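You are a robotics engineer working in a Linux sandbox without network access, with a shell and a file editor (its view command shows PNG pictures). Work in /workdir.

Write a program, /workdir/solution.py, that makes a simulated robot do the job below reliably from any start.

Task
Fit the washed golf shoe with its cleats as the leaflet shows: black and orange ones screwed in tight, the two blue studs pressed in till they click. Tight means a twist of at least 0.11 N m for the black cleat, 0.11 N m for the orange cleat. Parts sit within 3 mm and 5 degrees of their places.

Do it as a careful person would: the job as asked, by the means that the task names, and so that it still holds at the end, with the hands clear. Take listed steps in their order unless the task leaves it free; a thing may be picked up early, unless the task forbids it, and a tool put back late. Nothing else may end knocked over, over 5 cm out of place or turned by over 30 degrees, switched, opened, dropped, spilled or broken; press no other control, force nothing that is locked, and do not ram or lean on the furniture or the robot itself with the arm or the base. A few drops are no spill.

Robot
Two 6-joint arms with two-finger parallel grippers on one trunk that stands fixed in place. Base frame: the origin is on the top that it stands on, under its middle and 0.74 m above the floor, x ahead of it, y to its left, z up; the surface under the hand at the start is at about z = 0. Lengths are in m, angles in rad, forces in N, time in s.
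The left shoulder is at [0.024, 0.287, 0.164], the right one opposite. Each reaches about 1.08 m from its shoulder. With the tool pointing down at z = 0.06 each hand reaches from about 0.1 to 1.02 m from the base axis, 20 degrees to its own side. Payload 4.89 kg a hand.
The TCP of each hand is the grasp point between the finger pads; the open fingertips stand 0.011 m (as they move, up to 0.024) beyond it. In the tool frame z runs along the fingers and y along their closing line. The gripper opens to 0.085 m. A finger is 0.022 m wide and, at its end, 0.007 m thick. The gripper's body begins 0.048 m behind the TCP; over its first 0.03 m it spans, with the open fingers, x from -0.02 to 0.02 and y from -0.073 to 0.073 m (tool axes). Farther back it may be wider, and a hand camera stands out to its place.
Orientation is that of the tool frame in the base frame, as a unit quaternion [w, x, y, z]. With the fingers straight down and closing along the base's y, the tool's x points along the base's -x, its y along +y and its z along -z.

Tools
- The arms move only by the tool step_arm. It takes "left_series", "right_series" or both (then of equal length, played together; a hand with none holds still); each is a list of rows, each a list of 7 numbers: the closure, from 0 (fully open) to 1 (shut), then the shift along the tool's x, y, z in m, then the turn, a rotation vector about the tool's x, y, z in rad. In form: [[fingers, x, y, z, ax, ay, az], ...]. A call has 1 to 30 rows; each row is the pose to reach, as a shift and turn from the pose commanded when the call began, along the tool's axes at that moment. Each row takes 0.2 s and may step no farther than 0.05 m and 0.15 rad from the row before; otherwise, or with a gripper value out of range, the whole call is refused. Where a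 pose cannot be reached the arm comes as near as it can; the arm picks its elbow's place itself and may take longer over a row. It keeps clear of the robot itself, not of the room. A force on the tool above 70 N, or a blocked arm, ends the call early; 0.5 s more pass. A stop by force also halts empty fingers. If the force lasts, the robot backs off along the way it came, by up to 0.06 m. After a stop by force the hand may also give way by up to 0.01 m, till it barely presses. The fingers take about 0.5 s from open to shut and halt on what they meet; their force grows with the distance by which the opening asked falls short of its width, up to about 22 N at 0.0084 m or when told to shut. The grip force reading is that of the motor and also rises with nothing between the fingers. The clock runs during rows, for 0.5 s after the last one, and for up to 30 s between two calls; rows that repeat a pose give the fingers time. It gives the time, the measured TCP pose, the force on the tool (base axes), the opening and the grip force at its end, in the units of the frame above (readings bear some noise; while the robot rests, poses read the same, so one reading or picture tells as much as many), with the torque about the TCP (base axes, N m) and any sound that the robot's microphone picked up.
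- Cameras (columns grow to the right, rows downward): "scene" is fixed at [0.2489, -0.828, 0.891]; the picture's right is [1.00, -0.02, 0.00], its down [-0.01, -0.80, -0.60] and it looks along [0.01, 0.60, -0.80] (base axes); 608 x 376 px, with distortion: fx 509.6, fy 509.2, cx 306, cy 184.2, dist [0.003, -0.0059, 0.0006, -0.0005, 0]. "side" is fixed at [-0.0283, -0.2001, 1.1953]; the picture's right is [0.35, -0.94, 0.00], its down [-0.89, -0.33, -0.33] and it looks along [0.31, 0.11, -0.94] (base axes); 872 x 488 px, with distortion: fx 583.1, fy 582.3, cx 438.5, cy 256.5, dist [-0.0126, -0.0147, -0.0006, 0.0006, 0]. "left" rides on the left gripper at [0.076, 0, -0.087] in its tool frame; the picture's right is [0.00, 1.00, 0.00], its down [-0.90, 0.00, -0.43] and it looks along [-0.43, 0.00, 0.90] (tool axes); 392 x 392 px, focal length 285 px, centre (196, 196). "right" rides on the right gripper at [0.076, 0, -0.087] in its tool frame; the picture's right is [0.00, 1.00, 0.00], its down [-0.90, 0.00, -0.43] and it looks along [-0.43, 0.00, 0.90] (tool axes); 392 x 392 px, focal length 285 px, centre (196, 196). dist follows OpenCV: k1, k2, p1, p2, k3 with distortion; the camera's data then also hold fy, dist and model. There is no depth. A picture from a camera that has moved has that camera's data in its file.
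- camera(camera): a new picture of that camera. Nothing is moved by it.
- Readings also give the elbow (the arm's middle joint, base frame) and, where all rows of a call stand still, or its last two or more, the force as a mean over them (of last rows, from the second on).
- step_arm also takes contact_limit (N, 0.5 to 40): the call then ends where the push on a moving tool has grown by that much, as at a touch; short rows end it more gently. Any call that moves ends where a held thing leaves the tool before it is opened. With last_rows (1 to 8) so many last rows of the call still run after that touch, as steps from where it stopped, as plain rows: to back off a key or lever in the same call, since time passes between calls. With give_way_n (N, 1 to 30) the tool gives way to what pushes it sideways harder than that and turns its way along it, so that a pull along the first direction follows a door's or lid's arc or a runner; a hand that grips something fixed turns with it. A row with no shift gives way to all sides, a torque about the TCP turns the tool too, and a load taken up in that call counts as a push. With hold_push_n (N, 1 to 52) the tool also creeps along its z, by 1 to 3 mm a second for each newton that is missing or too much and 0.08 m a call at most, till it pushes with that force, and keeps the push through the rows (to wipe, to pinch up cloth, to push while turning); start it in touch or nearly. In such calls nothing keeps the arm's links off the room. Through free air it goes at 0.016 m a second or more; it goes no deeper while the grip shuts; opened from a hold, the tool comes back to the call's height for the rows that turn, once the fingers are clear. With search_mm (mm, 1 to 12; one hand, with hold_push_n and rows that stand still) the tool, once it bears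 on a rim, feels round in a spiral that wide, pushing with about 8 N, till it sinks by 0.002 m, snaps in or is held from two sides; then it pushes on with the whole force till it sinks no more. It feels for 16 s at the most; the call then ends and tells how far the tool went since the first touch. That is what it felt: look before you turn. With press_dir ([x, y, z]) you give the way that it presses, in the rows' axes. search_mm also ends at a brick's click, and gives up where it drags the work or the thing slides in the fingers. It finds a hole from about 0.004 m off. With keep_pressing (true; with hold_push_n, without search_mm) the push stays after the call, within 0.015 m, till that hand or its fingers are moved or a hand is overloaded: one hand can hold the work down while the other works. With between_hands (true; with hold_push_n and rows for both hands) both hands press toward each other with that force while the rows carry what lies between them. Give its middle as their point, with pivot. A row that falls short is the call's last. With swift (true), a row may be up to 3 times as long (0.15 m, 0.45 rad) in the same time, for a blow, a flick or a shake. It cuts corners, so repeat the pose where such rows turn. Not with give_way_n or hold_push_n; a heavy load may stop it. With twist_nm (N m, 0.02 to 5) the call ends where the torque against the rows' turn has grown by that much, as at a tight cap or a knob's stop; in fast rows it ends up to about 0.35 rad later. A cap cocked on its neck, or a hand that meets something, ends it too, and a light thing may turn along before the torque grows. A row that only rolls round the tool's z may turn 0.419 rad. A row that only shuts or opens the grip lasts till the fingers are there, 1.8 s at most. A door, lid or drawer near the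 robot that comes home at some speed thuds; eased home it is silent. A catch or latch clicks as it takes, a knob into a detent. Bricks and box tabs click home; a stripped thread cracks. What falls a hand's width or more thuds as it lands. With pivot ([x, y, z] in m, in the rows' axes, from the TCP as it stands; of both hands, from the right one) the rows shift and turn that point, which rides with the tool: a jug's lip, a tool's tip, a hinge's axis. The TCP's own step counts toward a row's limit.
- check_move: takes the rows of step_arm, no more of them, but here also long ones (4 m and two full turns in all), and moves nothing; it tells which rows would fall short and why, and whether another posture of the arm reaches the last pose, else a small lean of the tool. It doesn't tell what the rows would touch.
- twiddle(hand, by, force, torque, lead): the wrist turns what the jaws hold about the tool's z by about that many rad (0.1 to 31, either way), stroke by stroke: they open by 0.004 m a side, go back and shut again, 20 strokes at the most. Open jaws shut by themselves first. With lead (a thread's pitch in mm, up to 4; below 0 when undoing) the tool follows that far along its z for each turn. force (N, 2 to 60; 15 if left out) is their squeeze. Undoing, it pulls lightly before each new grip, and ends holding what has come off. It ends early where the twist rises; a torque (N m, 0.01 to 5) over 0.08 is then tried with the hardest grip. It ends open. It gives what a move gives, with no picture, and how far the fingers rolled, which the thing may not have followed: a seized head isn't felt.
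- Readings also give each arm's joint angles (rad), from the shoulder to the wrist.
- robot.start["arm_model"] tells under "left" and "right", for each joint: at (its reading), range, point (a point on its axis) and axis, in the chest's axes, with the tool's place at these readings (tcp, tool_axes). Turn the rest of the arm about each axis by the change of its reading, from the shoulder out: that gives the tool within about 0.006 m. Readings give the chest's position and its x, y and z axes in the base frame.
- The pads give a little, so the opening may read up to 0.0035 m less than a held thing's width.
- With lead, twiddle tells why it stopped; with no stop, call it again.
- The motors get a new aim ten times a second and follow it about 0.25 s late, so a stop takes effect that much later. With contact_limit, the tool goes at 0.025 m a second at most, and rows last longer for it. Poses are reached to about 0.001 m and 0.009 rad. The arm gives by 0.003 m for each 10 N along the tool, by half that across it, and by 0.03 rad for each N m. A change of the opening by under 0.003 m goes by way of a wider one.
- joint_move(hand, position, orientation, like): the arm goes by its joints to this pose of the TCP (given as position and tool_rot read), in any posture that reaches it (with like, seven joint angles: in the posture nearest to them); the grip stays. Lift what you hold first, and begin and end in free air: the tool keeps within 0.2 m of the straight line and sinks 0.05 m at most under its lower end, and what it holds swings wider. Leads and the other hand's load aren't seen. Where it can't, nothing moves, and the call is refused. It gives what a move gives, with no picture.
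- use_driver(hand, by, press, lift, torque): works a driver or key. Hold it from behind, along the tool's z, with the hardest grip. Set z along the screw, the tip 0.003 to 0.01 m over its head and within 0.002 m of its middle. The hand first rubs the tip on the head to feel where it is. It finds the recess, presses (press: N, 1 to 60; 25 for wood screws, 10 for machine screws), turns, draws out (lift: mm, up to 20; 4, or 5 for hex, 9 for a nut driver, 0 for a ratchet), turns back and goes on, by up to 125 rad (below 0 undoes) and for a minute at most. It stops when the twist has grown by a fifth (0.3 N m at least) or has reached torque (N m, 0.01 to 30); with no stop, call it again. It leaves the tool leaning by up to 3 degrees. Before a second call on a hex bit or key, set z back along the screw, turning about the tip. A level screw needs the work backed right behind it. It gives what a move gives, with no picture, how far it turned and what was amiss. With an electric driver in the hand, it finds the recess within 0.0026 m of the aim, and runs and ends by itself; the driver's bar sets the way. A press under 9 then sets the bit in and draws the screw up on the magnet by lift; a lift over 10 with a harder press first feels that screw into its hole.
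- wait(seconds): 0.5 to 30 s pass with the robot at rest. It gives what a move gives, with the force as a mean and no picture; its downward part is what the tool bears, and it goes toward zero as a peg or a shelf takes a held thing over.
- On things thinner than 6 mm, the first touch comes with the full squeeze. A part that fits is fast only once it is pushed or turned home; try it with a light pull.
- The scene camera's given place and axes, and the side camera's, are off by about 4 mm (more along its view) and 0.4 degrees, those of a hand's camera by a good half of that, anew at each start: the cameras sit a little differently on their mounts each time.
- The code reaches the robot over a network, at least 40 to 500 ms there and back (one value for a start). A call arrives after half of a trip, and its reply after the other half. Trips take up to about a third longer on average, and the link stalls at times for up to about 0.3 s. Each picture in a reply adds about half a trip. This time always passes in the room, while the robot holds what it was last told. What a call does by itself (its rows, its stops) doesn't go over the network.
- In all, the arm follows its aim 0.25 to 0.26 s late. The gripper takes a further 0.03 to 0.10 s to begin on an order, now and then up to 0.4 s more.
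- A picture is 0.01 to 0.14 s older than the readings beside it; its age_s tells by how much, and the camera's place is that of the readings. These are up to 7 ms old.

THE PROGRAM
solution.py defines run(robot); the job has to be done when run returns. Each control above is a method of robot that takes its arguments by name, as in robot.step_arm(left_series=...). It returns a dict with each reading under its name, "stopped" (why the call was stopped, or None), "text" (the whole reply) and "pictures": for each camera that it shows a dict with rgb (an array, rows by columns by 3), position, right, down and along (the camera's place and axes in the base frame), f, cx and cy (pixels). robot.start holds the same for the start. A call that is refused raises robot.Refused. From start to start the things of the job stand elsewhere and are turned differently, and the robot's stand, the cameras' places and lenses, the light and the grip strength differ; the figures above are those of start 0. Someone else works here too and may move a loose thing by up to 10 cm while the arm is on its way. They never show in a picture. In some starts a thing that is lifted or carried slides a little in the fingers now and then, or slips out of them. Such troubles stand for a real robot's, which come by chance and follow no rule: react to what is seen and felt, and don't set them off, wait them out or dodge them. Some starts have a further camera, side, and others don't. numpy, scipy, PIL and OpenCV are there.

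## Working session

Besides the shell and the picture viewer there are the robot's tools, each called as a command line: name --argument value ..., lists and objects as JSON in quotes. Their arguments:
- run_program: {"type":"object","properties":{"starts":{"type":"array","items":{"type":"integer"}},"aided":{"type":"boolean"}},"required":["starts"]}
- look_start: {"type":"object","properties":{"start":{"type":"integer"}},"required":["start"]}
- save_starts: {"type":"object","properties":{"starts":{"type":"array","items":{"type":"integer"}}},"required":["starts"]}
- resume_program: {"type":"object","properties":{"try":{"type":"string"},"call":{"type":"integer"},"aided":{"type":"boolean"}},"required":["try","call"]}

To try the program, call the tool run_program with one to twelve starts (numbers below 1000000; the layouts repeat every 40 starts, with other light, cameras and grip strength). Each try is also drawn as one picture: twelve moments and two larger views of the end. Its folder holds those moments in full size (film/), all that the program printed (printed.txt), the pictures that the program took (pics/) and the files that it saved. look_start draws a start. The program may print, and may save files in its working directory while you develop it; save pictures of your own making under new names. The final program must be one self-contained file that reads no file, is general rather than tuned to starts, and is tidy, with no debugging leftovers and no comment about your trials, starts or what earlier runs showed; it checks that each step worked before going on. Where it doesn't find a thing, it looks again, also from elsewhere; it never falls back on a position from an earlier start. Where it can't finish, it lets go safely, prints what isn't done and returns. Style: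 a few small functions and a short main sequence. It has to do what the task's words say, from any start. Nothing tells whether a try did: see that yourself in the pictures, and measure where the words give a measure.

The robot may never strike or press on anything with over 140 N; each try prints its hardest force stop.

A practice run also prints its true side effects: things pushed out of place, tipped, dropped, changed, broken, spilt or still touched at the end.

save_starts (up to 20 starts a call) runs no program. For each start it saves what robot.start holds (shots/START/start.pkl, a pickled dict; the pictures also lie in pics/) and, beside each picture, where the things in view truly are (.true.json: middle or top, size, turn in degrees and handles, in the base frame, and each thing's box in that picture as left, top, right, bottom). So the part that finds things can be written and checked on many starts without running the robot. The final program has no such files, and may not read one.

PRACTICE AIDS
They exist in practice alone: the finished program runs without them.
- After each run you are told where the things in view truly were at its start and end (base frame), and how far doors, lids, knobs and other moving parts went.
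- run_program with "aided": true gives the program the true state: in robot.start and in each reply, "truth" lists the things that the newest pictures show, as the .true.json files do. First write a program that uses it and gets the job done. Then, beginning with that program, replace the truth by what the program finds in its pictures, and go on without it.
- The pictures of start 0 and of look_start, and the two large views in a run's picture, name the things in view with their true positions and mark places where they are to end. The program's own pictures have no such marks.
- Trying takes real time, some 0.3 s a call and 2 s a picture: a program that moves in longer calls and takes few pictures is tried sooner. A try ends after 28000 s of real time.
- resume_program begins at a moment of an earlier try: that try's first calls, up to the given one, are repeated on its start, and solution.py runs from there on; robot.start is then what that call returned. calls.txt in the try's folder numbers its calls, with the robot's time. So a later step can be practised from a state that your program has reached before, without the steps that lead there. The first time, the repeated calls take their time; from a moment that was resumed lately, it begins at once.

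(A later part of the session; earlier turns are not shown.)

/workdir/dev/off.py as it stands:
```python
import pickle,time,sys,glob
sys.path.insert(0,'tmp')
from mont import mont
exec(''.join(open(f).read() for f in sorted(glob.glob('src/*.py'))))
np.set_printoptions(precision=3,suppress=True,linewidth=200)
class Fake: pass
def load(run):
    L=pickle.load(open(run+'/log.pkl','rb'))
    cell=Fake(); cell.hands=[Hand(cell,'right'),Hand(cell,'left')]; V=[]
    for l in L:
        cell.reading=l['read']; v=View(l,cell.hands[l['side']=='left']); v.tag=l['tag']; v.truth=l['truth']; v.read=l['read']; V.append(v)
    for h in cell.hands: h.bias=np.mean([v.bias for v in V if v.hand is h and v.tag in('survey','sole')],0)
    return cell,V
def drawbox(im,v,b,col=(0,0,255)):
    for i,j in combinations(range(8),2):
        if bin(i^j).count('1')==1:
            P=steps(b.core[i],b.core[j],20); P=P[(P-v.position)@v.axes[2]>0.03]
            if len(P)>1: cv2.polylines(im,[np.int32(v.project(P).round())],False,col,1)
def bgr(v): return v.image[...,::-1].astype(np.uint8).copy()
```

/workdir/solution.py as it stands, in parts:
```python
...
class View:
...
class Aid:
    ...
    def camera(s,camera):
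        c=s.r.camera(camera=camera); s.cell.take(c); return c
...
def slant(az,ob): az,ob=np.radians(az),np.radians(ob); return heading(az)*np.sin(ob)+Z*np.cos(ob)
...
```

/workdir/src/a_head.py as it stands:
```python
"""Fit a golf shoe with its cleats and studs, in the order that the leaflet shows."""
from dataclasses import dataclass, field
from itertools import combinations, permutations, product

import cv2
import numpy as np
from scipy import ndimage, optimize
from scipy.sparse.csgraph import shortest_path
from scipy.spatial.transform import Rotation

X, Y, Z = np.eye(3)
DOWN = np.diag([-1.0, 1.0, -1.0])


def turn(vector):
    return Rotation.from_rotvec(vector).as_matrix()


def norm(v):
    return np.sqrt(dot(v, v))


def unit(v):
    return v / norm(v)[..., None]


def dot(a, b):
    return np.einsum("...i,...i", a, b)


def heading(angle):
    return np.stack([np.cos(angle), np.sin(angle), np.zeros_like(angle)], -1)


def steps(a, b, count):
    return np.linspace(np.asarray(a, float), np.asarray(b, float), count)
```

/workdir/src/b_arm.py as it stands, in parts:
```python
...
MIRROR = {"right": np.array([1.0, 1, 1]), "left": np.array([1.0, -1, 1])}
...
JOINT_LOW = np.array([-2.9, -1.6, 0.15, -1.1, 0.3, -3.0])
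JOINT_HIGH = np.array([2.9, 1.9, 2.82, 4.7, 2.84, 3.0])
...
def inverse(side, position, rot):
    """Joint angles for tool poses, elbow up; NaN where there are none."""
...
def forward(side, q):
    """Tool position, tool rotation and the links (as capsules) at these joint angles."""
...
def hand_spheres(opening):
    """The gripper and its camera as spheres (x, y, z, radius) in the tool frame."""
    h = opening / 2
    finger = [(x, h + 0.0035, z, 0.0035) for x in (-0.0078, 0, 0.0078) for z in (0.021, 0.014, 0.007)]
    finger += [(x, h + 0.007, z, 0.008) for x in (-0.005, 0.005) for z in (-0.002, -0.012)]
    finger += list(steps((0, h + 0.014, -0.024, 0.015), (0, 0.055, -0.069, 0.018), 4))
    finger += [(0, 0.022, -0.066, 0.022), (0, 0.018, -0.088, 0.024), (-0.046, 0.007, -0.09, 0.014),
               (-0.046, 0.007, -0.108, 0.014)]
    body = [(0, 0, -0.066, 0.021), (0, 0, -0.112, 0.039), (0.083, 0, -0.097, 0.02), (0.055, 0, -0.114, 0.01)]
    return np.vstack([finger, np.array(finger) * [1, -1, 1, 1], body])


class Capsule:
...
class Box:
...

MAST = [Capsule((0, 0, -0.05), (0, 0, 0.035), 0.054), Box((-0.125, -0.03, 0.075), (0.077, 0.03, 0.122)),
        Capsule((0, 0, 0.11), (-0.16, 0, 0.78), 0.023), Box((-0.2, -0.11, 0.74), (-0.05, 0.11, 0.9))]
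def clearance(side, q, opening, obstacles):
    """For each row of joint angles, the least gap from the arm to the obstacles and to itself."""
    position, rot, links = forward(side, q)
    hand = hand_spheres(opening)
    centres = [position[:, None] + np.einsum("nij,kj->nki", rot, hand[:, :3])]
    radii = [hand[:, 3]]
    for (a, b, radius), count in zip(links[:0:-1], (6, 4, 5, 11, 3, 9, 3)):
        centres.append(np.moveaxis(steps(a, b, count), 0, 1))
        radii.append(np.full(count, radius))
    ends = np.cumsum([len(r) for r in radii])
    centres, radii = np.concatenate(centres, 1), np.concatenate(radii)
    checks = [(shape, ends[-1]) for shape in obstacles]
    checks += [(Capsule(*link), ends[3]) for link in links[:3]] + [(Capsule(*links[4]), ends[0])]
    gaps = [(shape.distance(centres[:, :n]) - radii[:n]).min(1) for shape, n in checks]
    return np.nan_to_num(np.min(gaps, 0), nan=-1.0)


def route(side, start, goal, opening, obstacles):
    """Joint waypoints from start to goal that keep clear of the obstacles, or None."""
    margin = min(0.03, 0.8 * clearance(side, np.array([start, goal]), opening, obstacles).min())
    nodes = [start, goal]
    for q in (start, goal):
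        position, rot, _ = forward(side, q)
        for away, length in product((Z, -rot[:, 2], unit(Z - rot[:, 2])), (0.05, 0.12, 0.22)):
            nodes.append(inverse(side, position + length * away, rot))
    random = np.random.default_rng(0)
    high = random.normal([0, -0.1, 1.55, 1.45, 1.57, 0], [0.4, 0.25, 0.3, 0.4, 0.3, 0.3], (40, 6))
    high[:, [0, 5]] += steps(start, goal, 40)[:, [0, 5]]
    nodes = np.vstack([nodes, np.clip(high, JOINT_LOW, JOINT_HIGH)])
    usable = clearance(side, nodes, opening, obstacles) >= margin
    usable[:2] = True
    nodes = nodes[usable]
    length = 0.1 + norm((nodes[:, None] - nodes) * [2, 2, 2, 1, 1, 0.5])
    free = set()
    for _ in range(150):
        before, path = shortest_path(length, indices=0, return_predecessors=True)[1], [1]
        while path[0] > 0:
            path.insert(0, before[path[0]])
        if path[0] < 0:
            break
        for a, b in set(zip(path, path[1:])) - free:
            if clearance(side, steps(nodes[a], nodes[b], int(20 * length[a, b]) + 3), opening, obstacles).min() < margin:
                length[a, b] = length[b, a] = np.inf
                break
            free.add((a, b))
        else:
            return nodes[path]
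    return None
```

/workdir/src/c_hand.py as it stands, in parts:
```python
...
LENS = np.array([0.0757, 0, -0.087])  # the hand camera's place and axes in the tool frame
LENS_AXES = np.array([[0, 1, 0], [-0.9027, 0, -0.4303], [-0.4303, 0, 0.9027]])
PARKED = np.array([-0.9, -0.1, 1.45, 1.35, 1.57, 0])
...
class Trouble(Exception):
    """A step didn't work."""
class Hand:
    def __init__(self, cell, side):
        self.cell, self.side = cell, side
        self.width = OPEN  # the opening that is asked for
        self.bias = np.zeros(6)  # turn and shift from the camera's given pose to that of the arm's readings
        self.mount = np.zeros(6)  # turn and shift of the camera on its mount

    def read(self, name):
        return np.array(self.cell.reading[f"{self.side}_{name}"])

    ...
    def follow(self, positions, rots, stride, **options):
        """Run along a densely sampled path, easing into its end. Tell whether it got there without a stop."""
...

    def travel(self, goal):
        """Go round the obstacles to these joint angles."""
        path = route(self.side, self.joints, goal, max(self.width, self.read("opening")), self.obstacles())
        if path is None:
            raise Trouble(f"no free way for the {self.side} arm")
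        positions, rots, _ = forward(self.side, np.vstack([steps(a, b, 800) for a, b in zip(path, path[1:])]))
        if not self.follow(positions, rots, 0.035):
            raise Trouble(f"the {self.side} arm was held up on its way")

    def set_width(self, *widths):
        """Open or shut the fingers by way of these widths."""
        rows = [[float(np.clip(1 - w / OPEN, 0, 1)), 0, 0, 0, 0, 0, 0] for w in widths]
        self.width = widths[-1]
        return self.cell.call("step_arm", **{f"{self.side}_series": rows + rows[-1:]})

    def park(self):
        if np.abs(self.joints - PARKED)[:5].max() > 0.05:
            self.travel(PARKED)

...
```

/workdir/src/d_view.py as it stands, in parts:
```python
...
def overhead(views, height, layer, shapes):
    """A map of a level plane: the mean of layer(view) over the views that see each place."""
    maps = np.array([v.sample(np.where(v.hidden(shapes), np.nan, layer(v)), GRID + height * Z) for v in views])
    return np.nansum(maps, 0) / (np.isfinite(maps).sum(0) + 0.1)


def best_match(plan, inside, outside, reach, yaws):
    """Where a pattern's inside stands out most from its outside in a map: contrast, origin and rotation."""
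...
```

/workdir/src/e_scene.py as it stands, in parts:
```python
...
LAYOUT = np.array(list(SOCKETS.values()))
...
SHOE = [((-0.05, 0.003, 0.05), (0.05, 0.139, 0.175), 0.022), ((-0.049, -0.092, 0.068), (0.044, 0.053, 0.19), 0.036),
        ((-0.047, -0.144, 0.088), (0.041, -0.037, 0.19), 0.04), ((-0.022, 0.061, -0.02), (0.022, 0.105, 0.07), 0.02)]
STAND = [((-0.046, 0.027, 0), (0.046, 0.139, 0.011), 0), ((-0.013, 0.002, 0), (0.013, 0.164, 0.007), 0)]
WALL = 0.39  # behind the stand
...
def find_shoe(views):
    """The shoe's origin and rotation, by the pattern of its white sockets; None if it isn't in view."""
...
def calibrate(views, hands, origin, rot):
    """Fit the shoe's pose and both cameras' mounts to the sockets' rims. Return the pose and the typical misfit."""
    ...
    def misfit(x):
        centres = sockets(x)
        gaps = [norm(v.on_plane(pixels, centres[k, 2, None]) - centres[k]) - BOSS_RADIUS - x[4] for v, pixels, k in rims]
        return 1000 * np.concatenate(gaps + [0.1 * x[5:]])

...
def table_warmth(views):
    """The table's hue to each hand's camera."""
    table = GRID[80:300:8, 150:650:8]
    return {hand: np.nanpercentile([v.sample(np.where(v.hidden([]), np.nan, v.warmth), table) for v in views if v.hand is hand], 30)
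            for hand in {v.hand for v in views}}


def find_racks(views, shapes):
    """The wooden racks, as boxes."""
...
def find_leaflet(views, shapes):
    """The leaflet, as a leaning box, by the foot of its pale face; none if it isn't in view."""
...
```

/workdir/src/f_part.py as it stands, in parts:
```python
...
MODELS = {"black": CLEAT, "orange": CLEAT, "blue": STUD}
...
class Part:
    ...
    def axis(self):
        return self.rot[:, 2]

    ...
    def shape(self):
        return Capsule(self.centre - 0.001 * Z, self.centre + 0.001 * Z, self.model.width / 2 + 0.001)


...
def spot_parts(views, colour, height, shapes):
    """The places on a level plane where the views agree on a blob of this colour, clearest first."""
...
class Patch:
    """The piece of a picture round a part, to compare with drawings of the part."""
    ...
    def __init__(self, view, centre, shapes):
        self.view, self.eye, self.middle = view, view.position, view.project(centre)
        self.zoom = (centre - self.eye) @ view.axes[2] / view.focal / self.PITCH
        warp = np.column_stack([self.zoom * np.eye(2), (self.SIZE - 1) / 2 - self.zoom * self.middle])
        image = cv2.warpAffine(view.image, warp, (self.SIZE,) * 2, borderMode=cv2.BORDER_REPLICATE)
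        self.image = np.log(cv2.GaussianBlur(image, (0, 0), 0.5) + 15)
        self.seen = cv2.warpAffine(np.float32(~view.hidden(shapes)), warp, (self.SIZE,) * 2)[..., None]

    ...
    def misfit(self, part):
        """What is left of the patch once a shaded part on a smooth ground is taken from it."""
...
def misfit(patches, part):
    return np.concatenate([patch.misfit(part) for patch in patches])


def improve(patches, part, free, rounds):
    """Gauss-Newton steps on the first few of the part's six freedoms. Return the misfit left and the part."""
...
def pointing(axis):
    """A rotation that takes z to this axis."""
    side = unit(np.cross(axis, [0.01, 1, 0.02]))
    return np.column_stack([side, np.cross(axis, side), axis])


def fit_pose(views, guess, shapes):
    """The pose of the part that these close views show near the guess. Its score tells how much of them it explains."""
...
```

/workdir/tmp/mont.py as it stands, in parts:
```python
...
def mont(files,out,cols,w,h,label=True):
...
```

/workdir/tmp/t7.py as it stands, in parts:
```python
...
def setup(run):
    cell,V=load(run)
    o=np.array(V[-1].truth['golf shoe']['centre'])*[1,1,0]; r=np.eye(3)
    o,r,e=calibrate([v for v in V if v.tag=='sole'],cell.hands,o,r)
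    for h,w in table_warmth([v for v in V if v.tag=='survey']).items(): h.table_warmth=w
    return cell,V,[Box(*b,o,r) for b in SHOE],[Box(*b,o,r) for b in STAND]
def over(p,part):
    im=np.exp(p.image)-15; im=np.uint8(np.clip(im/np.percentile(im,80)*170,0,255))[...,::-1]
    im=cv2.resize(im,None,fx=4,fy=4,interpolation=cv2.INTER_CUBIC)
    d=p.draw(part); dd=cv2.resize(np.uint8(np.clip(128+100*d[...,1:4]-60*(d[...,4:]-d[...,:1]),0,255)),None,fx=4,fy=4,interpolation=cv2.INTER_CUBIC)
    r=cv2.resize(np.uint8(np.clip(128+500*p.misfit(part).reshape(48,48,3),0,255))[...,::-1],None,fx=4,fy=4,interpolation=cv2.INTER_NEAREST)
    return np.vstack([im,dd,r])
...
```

View /workdir/tmp/m.png

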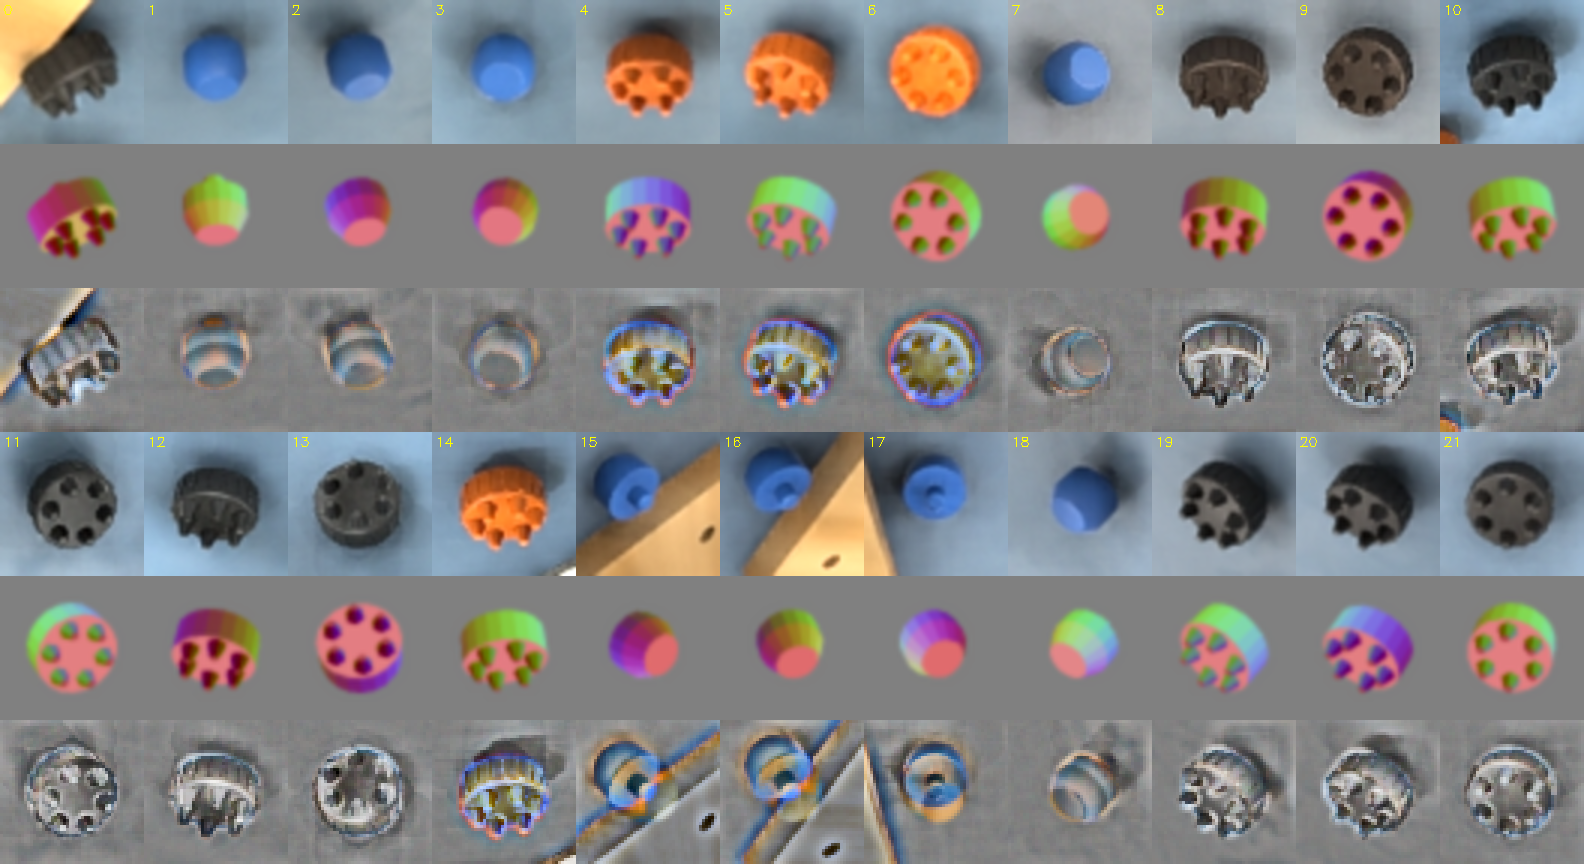

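```bash
cd /workdir; python - <<'E'
s=open('src/f_part.py').read()
s=s.replace("self.image = np.log(cv2.GaussianBlur(image, (0, 0), 0.5) + 15)","self.image = cv2.GaussianBlur(image, (0, 0), 0.5) / np.median(image)")
open('src/f_part.py','w').write(s)
s=open('tmp/t7.py').read()
s=s.replace("im=np.exp(p.image)-15;","im=p.image;")
open('tmp/t7.py','w').write(s)
E
cat > tmp/t8.py <<'E'
__name__='x'
exec(open('tmp/t7.py').read())
G={'c':[],'s':[]}
for run in sys.argv[1:]:
    cell,V,sh,st=setup(run)
    for tag in dict.fromkeys(v.tag for v in V if v.tag.startswith('near')):
        W=[v for v in V if v.tag==tag]; t=W[-1].truth[tag[5:]]
        if len(W)<2 or t['tilt'] not in (0,180): continue
        col=tag[5:].split()[0]; c=np.array([*t['centre'][:2],0.010 if col!='blue' else 0.012 if t['tilt']==0 else 0.006])
        P=[Patch(v,c,sh) for v in W]
        p=min((improve(P,Part(col,c,pointing(Z if t['tilt']==0 else -Z)@turn(s*Z)),[0,1,5],5) for s in(0,.35,.7)),key=lambda f:f[0])[1]
        G['s' if col=='blue' else 'c'].append([P,p])
for key,mk,d0 in(('c',cleat,(11.8,4.5,8,2.6,1.0,9)),('s',stud,(9,0,6,6,-6))):
    d=np.array(d0,float)
    def cost(d):
        m=mk(d)
        for c in(['black','orange'] if key=='c' else ['blue']): MODELS[c]=m
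        return sum(norm(misfit(P,p))**2 for P,p in G[key])
    for it,stp in enumerate((.6,.6,.4,.3,.2,.2,.1,.1)):
        for i in range(len(d)):
            d=min((d+k*stp*np.eye(len(d))[i] for k in(0,-1,1,-2,2)),key=cost)
        c=cost(d)
        for g in G[key]: g[1]=improve(g[0],g[1],[0,1,5],2)[1]
        print(key,d,c)
    for P,p in G[key]:
        q=improve(P,p,list(range(6)),6)[1]
        print((q.centre-p.centre)*1000,np.degrees(np.arccos(q.axis[2])),1-norm(misfit(P,q))**2/norm(misfit(P,None))**2)
        ims+=[over(x,p) for x in P]
mont(ims,'tmp/m.png',10,144,432)
E
python tmp/t8.py runs/016_start39 runs/016_start2
```

```text
calib [-0.024 -0.065 -0.08  -2.222  0.059 -6.02  -0.674 -1.947  1.543  0.194  1.137  0.933 -4.825  0.281 -1.283  0.505  1.388] 3309 0.16073905374909356
calib [-0.057 -0.082 -0.01   0.307  0.034 -1.367  0.091  2.953 -0.958 -1.031  4.989 -0.994  3.341  1.473  1.984 -0.033  3.849] 3324 0.16681466877661577
c [11.8  4.5  8.   2.6  1.6  9. ] 155.7205683906214
c [11.8  4.5  8.   2.6  1.6  9. ] 155.14025448736928
c [11.8  4.5  8.   2.6  1.2  9.4] 154.53805367840621
c [11.8  4.5  8.   2.6  1.2  9.1] 154.17885750690144
c [11.8  4.5  8.   2.6  1.4  9.1] 153.89750947762028
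c [11.8  4.5  8.   2.4  1.4  9.1] 153.83857416834346
c [11.8  4.4  8.   2.5  1.4  9.1] 153.099218471745
c [11.8  4.4  8.   2.5  1.4  9.1] 153.099218471745
[-0.032  0.095  0.212] 1.0297095640134486 0.40724600841296354
[ 0.029  0.025 -0.015] 1.0314515318103668 0.534091580282658
[-0.065  0.136  0.219] 0.6602348544961654 0.5143821161836692
[0. 0. 0.] 1.4787793334710982e-06 0.29448207508963575
[0. 0. 0.] 1.2074182697257333e-06 0.666867191065795
s [ 9.   0.   5.4  6.6 -5.4] 66.55353871707713
s [ 9.  -0.6  5.4  6.6 -5.4] 66.41658623543718
s [ 9.  -0.2  5.   6.6 -5.4] 66.04734453264251
s [ 9.  -0.2  5.   6.6 -5.4] 66.04734453264251
s [ 9.  -0.4  5.   6.6 -5.4] 66.03677969999718
s [ 9.  -0.4  5.   6.6 -5.4] 66.03677969999718
s [ 9.  -0.4  5.1  6.6 -5.5] 65.92291900097193
s [ 9.  -0.4  5.1  6.6 -5.5] 65.92291900097193
[0. 0. 0.] 0.0 0.2674242032950698
[ 0.029  0.344 -0.204] 177.71750447432805 0.2075952956457332
```

View /workdir/tmp/m.png

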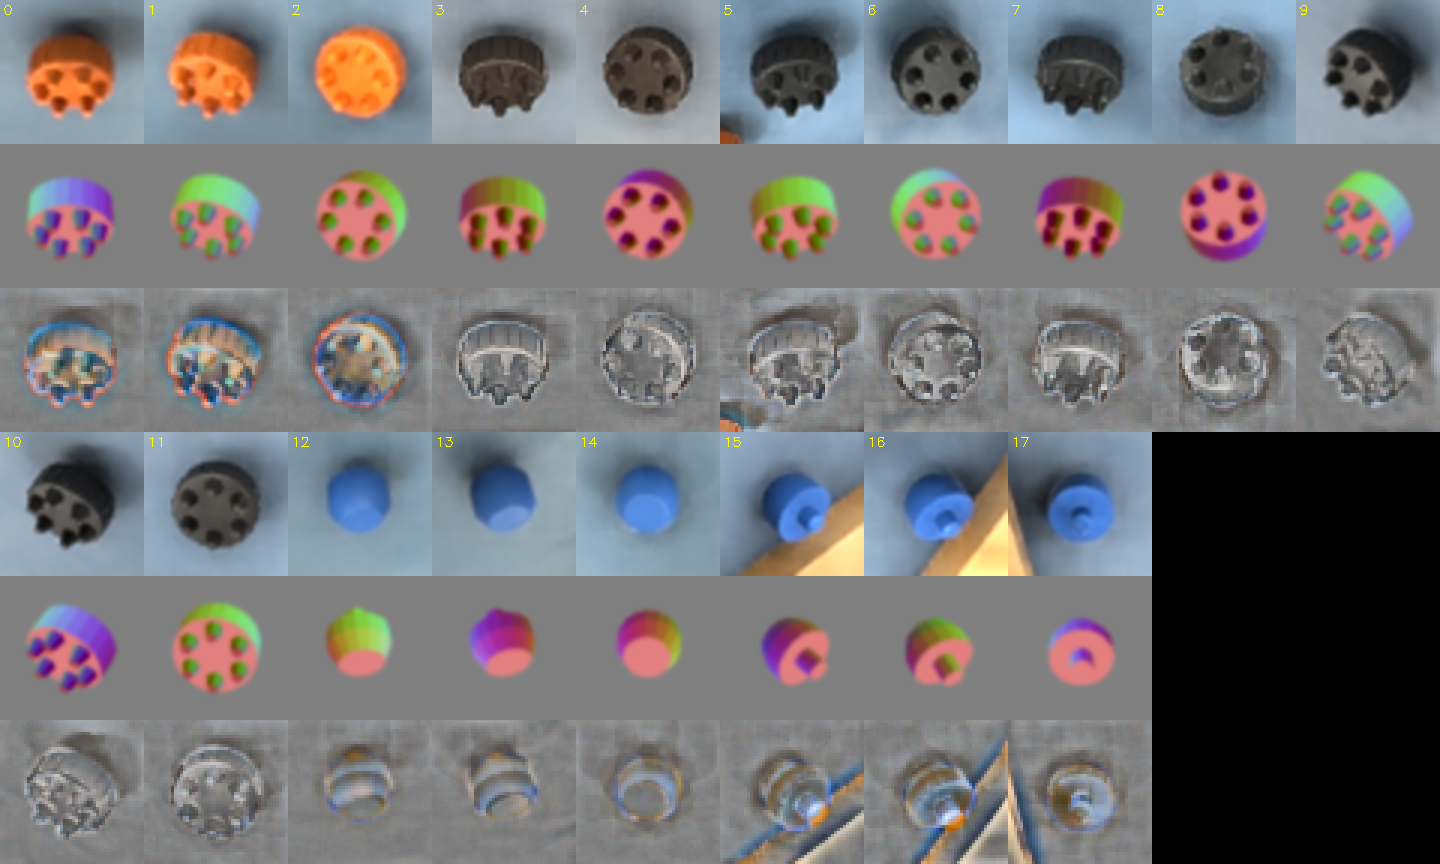

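```bash
cd /workdir; python - <<'E'
s=open('src/b_arm.py').read()
a=s.index('def route')
s=s[:a]+'''def route(side, start, goal, opening, obstacles):
    """Joint waypoints from start to goal that keep clear of the obstacles, or None."""
    ends = np.array([start, goal])
    end_gaps, (end_places, end_rots, _) = clearance(side, ends, opening, obstacles), forward(side, ends)

    def is_free(q):
        leeway = 0.8 * end_gaps - 0.001 + 0.1 * norm(forward(side, q)[0][:, None] - end_places) ** 1.5 / 0.1**0.5
        return clearance(side, q, opening, obstacles) >= np.minimum(0.03, leeway.min(1))

    nodes = [inverse(side, place + length * away, rot) for place, rot in zip(end_places, end_rots)
             for away in (Z, -rot[:, 2], unit(Z - rot[:, 2]), *heading(np.arange(6) * np.pi / 3) + 0.5 * Z)
             for length in (0.05, 0.12, 0.22)]
    high = np.random.default_rng(0).normal([0, -0.1, 1.55, 1.45, 1.57, 0], [0.4, 0.25, 0.3, 0.4, 0.3, 0.3], (30, 6))
    high[:, [0, 5]] += steps(start, goal, 30)[:, [0, 5]]
    nodes = np.vstack([nodes, np.clip(high, JOINT_LOW, JOINT_HIGH)])
    nodes = np.vstack([ends, nodes[is_free(nodes)]])
    length = 0.1 + norm((nodes[:, None] - nodes) * [2, 2, 2, 1, 1, 0.5])
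    tried = set()
    for _ in range(400):
        before, path = shortest_path(length, "D", indices=0, return_predecessors=True)[1], [1]
        while path[0] > 0:
            path.insert(0, before[path[0]])
        if path[0] < 0:
            break
        untried = [edge for edge in zip(path, path[1:]) if edge not in tried]
        if not untried:
            return nodes[path]
        for a, b in untried:
            tried |= {(a, b), (b, a)}
            if not is_free(steps(nodes[a], nodes[b], int(20 * length[a, b]) + 6)).all():
                length[a, b] = length[b, a] = np.inf
    return None

'''
s=s.replace("MAST = [Capsule((0, 0, -0.05), (0, 0, 0.035), 0.054), Box","MAST = [Cylinder(np.zeros(3), 0.051, 0.078), Box")
s=s.replace("MAST = [",'''class Cylinder:
    def __init__(self, foot, radius, height):
        self.foot, self.size, self.radius = foot, np.array([radius, height]), 0.0
        self.core = np.vstack([foot + radius * heading(np.arange(16) * np.pi / 8) + z * Z for z in (0, height)])

    def distance(self, p):
        d = np.stack([norm((p - self.foot)[..., :2]), p[..., 2]], -1) - self.size
        return norm(np.maximum(d, 0)) + np.minimum(d.max(-1), 0)


MAST = [''')
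s=s.replace("    h = opening / 2\n","    h = opening / 2\n")
open('src/b_arm.py','w').write(s)

s=open('src/c_hand.py').read()
a=s.index('    def travel'); b=s.index('    def set_width')
s=s[:a]+'''    def travel(self, goal):
        """Go round the obstacles to these joint angles, the slower the closer they are."""
        opening, obstacles = max(self.width, self.read("opening")), self.obstacles()
        path = route(self.side, self.joints, goal, opening, obstacles)
        if path is None:
            raise Trouble(f"no free way for the {self.side} arm")
        q = np.vstack([steps(a, b, 1000) for a, b in zip(path, path[1:])])
        stride = np.clip(np.repeat(clearance(self.side, q[10::20], opening, obstacles), 20), 0.004, 0.04)
        if not self.follow(*forward(self.side, q)[:2], stride[1:]):
            raise Trouble(f"the {self.side} arm was held up on its way")

'''+s[b:]
a=s.index('    def park')
s=s[:a]+'''    def take_over(self):
        """Have the other arm wait out of the way."""
        for other in self.cell.hands:
            if other is not self and np.abs(other.joints - PARKED).max() > 0.05:
                other.travel(PARKED)
        self.cell.active = self

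    def go_to_first(self, choices):
        """Travel to the first of these joint angles that the arm gets to, and tell which it is; else None."""
        for i, q in enumerate(choices[:4]):
            try:
                self.travel(q)
                return i
            except Trouble as trouble:
                print('  ',trouble)#DEV
                if self.load:
                    raise
        return None

    def look(self):
        return View(self.cell.robot.camera(camera=self.side)["pictures"][self.side], self)

    def look_at(self, target, eyes, costs=0.0):
        """A picture of the target from the handiest of these camera places, or None if none is free."""
        self.take_over()
        along = np.repeat(unit(target - np.array(eyes)), 6, 0)
        right = unit(np.cross(along, heading(np.resize(np.arange(6) * np.pi / 3, len(along)) + 0.01)))
        rots = np.stack([right, np.cross(along, right), along], -1) @ LENS_AXES
        q = inverse(self.side, np.repeat(eyes, 6, 0) - rots @ LENS, rots)
        cost = np.repeat(costs + np.zeros(len(eyes)), 6) + norm((q - self.joints) * [1, 1, 1, 1, 1, 0.4]) + abs(q[:, 4] - np.pi / 2)
        cost[clearance(self.side, q, self.width, self.obstacles()) < 0.015] = np.nan
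        return None if self.go_to_first(q[np.argsort(cost)[:np.isfinite(cost).sum()]]) is None else self.look()

'''
s=s.replace("        self.bias =","        self.load = None  # the part that it holds, in the tool frame\n        self.table_warmth = 0.0\n        self.bias =")
open('src/c_hand.py','w').write(s)
s=open('src/b_arm.py').read()
s=s.replace('''    position, rot, links = forward(side, q)
    hand = hand_spheres''','''    solved = np.isfinite(q).all(1)
    position, rot, links = forward(side, q[solved])
    hand = hand_spheres''').replace('''    gaps = [(shape.distance(centres[:, :n]) - radii[:n]).min(1) for shape, n in checks]
    return np.nan_to_num(np.min(gaps, 0), nan=-1.0)''','''    gaps = np.full(len(q), -1.0)
    gaps[solved] = np.min([(shape.distance(centres[:, :n]) - radii[:n]).min(1) for shape, n in checks], 0)
    return gaps''')
open('src/b_arm.py','w').write(s)
s=open('src/a_head.py').read()
s=s.replace('def steps','''def slant(azimuth, lean):
    """The direction that leans this many degrees from the vertical toward an azimuth."""
    return heading(np.radians(azimuth)) * np.sin(np.radians(lean)) + Z * np.cos(np.radians(lean))


def steps''').replace("from itertools import combinations, permutations, product","from itertools import product")
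open('src/a_head.py','w').write(s)
s=open('src/e_scene.py').read()
s+='''
def find_carton(views, shapes):
    """The green carton of laces, as an upright cylinder; none if it isn't in view."""
    plan = overhead(views, 0.04, lambda v: v.image[..., 1] > 1.15 * v.image[..., ::2].max(2), shapes)
    contrast, origin, _ = best_match(plan, lambda p: norm(p) < 0.04, lambda p: norm(p) > 0.09, 0.1, [0])
    print('carton',contrast,origin)#DEV
    return [Cylinder(origin, 0.085, 0.07)] if contrast > 0.25 else []

'''
s=s.replace("[0.1 * x[5:]]","[0.3 * x[5:]]")
open('src/e_scene.py','w').write(s)
E
sed -i 's/^import pickle,time,sys,glob/import pickle,time,sys,glob\nfrom itertools import combinations/' dev/off.py
cat > src/g_cell.py <<'E'

# ---------------------------------------------------------------- getting to know the bench

TABLE = Box((-2, -2, -1), (2, 2, 0))
HIGH_VIEWS = [((0.42, -0.38, 0), 180, 18), ((0.2, -0.4, 0), 45, 12), ((0.32, -0.08, 0), 180, 5), ((0.1, -0.14, 0), 0, 22)]
SOLE_VIEWS = [(0.0, 0, 0), (-0.04, -90, 38), (0.04, 90, 38), (0.0, 180, 38), (0.0, 0, 38)]


class Cell:
    """The robot and what it knows of the bench."""

    def __init__(self, robot):
        self.robot, self.reading, self.sounds = robot, robot.start, []
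        self.hands = [Hand(self, "right"), Hand(self, "left")]
        self.active = self.hands[0]
        self.origin = self.rot = None
        self.shoe, self.stand, self.racks, self.parts, self.mistaken = [], [], [], [], []
        self.tall = [Box((0.33, -1, 0), (1, 1, 0.28))]  # kept clear of until the bench has been seen
        self.wall = Box((max(0.6, *(hand.position[0] + 0.06 for hand in self.hands)), -2, -1), (2, 2, 2))

    def call(self, control, **arguments):
        self.reading = getattr(self.robot, control)(**arguments)
        self.sounds += [line for line in self.reading["text"].splitlines() if line.startswith("heard")]
        return self.reading

    def shapes(self, leave_out=None):
        fixed = [TABLE, self.wall] + MAST + self.shoe + self.stand + self.tall + self.racks
        return fixed + [part.shape() for part in self.parts if part is not leave_out]

    def place(self, point):
        return self.origin + self.rot @ point

    def set_shoe(self, origin, rot):
        self.origin, self.rot = origin, rot
        self.shoe, self.stand = ([Box(*box, origin, rot) for box in boxes] for boxes in (SHOE, STAND))
        self.wall = Box((origin[0] + WALL, -2, -1), (2, 2, 2))

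    def by_side(self, point):
        """Both hands, the one that is better placed for a point first."""
        if abs(point[1]) < 0.12:
            return sorted(self.hands, key=lambda hand: hand is not self.active)
        return self.hands[::1 if point[1] < 0 else -1]


def high_views(hand, shift):
    """Pictures of a hand's half of the table from high above."""
    aims = [((np.array(target) + shift) * MIRROR[hand.side], slant(*way) * MIRROR[hand.side]) for target, *way in HIGH_VIEWS]
    return [view for target, way in aims if (view := hand.look_at(target, [target + 0.52 * way]))]


def low_views(hand):
    """Pictures of the table under the hand's end of the shoe, from both sides."""
    end = -MIRROR[hand.side][1]
    target = hand.cell.origin + 0.07 * end * Y
    ways = [(range(0, 80, 10), 0.36), (range(110, 170, 10), 0.36)]
    eyes = [[target + d * slant(end * a, lean) for a in azimuths for lean in (44, 52) for d in (far, 0.26)] for azimuths, far in ways]
    return [view for places in eyes if (view := hand.look_at(target, places, -6 * abs((places - target)[:, 0])))]


def sole_views(hand):
    aims = [(hand.cell.place([0, along, LAYOUT[0, 2]]), *way) for along, *way in SOLE_VIEWS]
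    eyes = [[target + 0.24 * slant(azimuth + k, lean) for k in (-15, 0, 15)] for target, azimuth, lean in aims]
    return [view for (target, *_), places in zip(aims, eyes) if (view := hand.look_at(target, places))]


def note_parts(cell, views):
    """Add the parts that these pictures show to those that are known."""
    for colour in MODELS:
        for part in spot_parts(views, colour, 0.011, cell.shoe + cell.stand + cell.tall):
            known = [p for p in cell.parts + cell.mistaken if p.colour == colour and norm(p.centre - part.centre) < 0.018]
            on_table = -0.05 < part.centre[0] < cell.origin[0] + WALL - 0.03 and abs(part.centre[1] - cell.origin[1]) < 0.65
            if on_table and not known and part.score > 0.45:
                cell.parts.append(part)
    print('parts',*[f'{p.colour[:3]} {p.centre[:2]} {p.score:.2f};' for p in cell.parts])#DEV


def survey(cell):
    """Find the shoe, calibrate the cameras on it, and find what lies round it."""
    views = []
    for shift in (0 * X, 0.05 * Y, -0.05 * X):
        views += [view for hand in cell.hands for view in high_views(hand, shift)]
        if shoe := find_shoe(views):
            break
    else:
        raise Trouble("the shoe wasn't found")
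    cell.set_shoe(*shoe)
    for hand, warmth in table_warmth(views).items():
        hand.table_warmth = warmth
    cell.tall = find_leaflet(views, cell.shoe) + find_carton(views, cell.shoe)
    close = []
    for _ in range(2):
        for hand in cell.hands[::-1]:
            close += sole_views(hand)
            views += low_views(hand)
            hand.bias = np.mean([view.bias for view in views + close if view.hand is hand], 0)
        *shoe, error = calibrate(close, cell.hands, *shoe)
        if error < 0.0003:
            break
    else:
        raise Trouble("the sockets couldn't be measured")
    cell.set_shoe(*shoe)
    cell.racks = find_racks(views + close, cell.shoe + cell.tall)
    note_parts(cell, views + close)


def close_views(cell, part, views, count):
    """Add close pictures of a part, from directions well apart, till there are this many."""
    ways = np.array([slant(azimuth, lean) for azimuth in range(0, 360, 15) for lean in (20, 38, 52)])
    sights = (part.centre + ways[:, None] * np.arange(0.03, 0.3, 0.01)[:, None]).reshape(-1, 3)
    screens = cell.shapes(part)[2:] + [shape for hand in cell.hands for shape in hand.shapes()[:1]]
    ways = ways[np.min([s.distance(sights).reshape(len(ways), -1).min(1) for s in screens], 0) > 0.008]
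    for hand in cell.by_side(part.centre):
        while len(views) < count:
            nearest = np.max([ways @ unit(view.position - part.centre) for view in views] + [ways[:, 2] - 0.3], 0)
            eyes = [(part.centre + distance * way, 6 * alike + 15 * distance)
                    for way, alike in zip(ways, nearest) if alike < 0.93 for distance in (0.18, 0.23, 0.3)]
            view = eyes and hand.look_at(part.centre, *map(np.array, zip(*eyes)))
            if not view:
                break
            views.append(view)
    return views


def inspect(cell, part):
    """Measure how a part lies. Return the pictures that show it."""
    views = []
    for count in (2, 3):
        if len(close_views(cell, part, views, count)) < 2:
            raise Trouble(f"a {part.colour} part can't be seen closely")
        found = fit_pose(views, part, cell.shoe)
        print(f'  fit {part.colour} {found.centre*1000} tilt {np.degrees(np.arccos(found.axis[2])):.0f} score {found.score:.2f}')#DEV
        if found.score > 0.25 and found.axis[2] > 0.98:
            break
    part.centre, part.rot, part.score = found.centre, found.rot, found.score
    return views

E
cat > dev/hook.py <<'E'

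import pickle as _pk
np.set_printoptions(precision=3,suppress=True,linewidth=200)
LOG=[];TAG=[''];TRUTH={}
def _take(r):
    for t in r.get('truth') or []:
        k=t['name']
        if k in('black cleat','orange cleat','blue push-in stud'):
            near=[q for q,v in TRUTH.items() if v['name']==k and norm(np.array(v['centre'])-t['centre'])<0.012]
            k=near[0] if near else k+str(len(TRUTH))
        TRUTH[k]=t
def _look(self):
    c=self.cell.robot.camera(camera=self.side); _take(c); p=c['pictures'][self.side]
    v=View(p,self); v.n=len(LOG)
    LOG.append(dict(p,side=self.side,tag=TAG[0],truth=dict(TRUTH),now=c.get('truth'),load=None if not self.load else (self.load.colour,self.load.centre,self.load.rot),read={k:v for k,v in self.cell.reading.items() if k not in('pictures','text','truth','arm_model')}))
    return v
Hand.look=_look
_call=Cell.call
NC=[0]
def _c(self,name,**kw):
    r=_call(self,name,**kw); NC[0]+=1
    extra=[l for l in r['text'].split('\n') if not l.startswith(('clock','left_','right_','chest','left joints','right joints'))]
    if extra: print(f'   [{NC[0]+len(LOG)}|{r["clock"]}]',name[:4],*[e[:170] for e in extra])
    return r
Cell.call=_c
def _tagged(f,tag):
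    def g(*a,**k):
        old=TAG[0]; TAG[0]=tag(*a) if callable(tag) else tag
        try: return f(*a,**k)
        finally: TAG[0]=old
    return g
high_views=_tagged(high_views,'survey'); low_views=_tagged(low_views,'under'); sole_views=_tagged(sole_views,'sole')
close_views=_tagged(close_views,lambda c,p,*a:f'near {p.colour} {p.centre[0]:.4f} {p.centre[1]:.4f} {p.centre[2]:.4f}')
def _dump(): _pk.dump(LOG,open('log.pkl','wb'))
E
cat > dev/h2.py <<'E'
def run(robot):
    _take(robot.start); cell=Cell(robot)
    try:
        survey(cell)
        P=[t for k,t in TRUTH.items() if k[-1].isdigit()]
        P.sort(key=lambda t:(-t['tilt'],norm(np.array(t['centre'])-cell.origin)))
        for t in P[:3]:
            part=min(cell.parts,key=lambda p:norm(p.centre-t['centre']))
            print(t['name'],t['centre'],t['tilt'])
            if norm(part.centre-t['centre'])>0.012: print('NOT SPOTTED'); part=Part(t['name'].split()[0],np.array(t['centre']))
            try: close_views(cell,part,[],3)
            except Trouble as e: print(e)
        print(cell.reading['clock'])
    finally: _dump()
E
cat > dev/build.sh <<'E'
#!/bin/bash
cd /workdir; cat src/*.py dev/hook.py "$@" > solution.py; python -m py_compile solution.py; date
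E
chmod +x dev/build.sh; dev/build.sh dev/h2.py
```

```text
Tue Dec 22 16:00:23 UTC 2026
```

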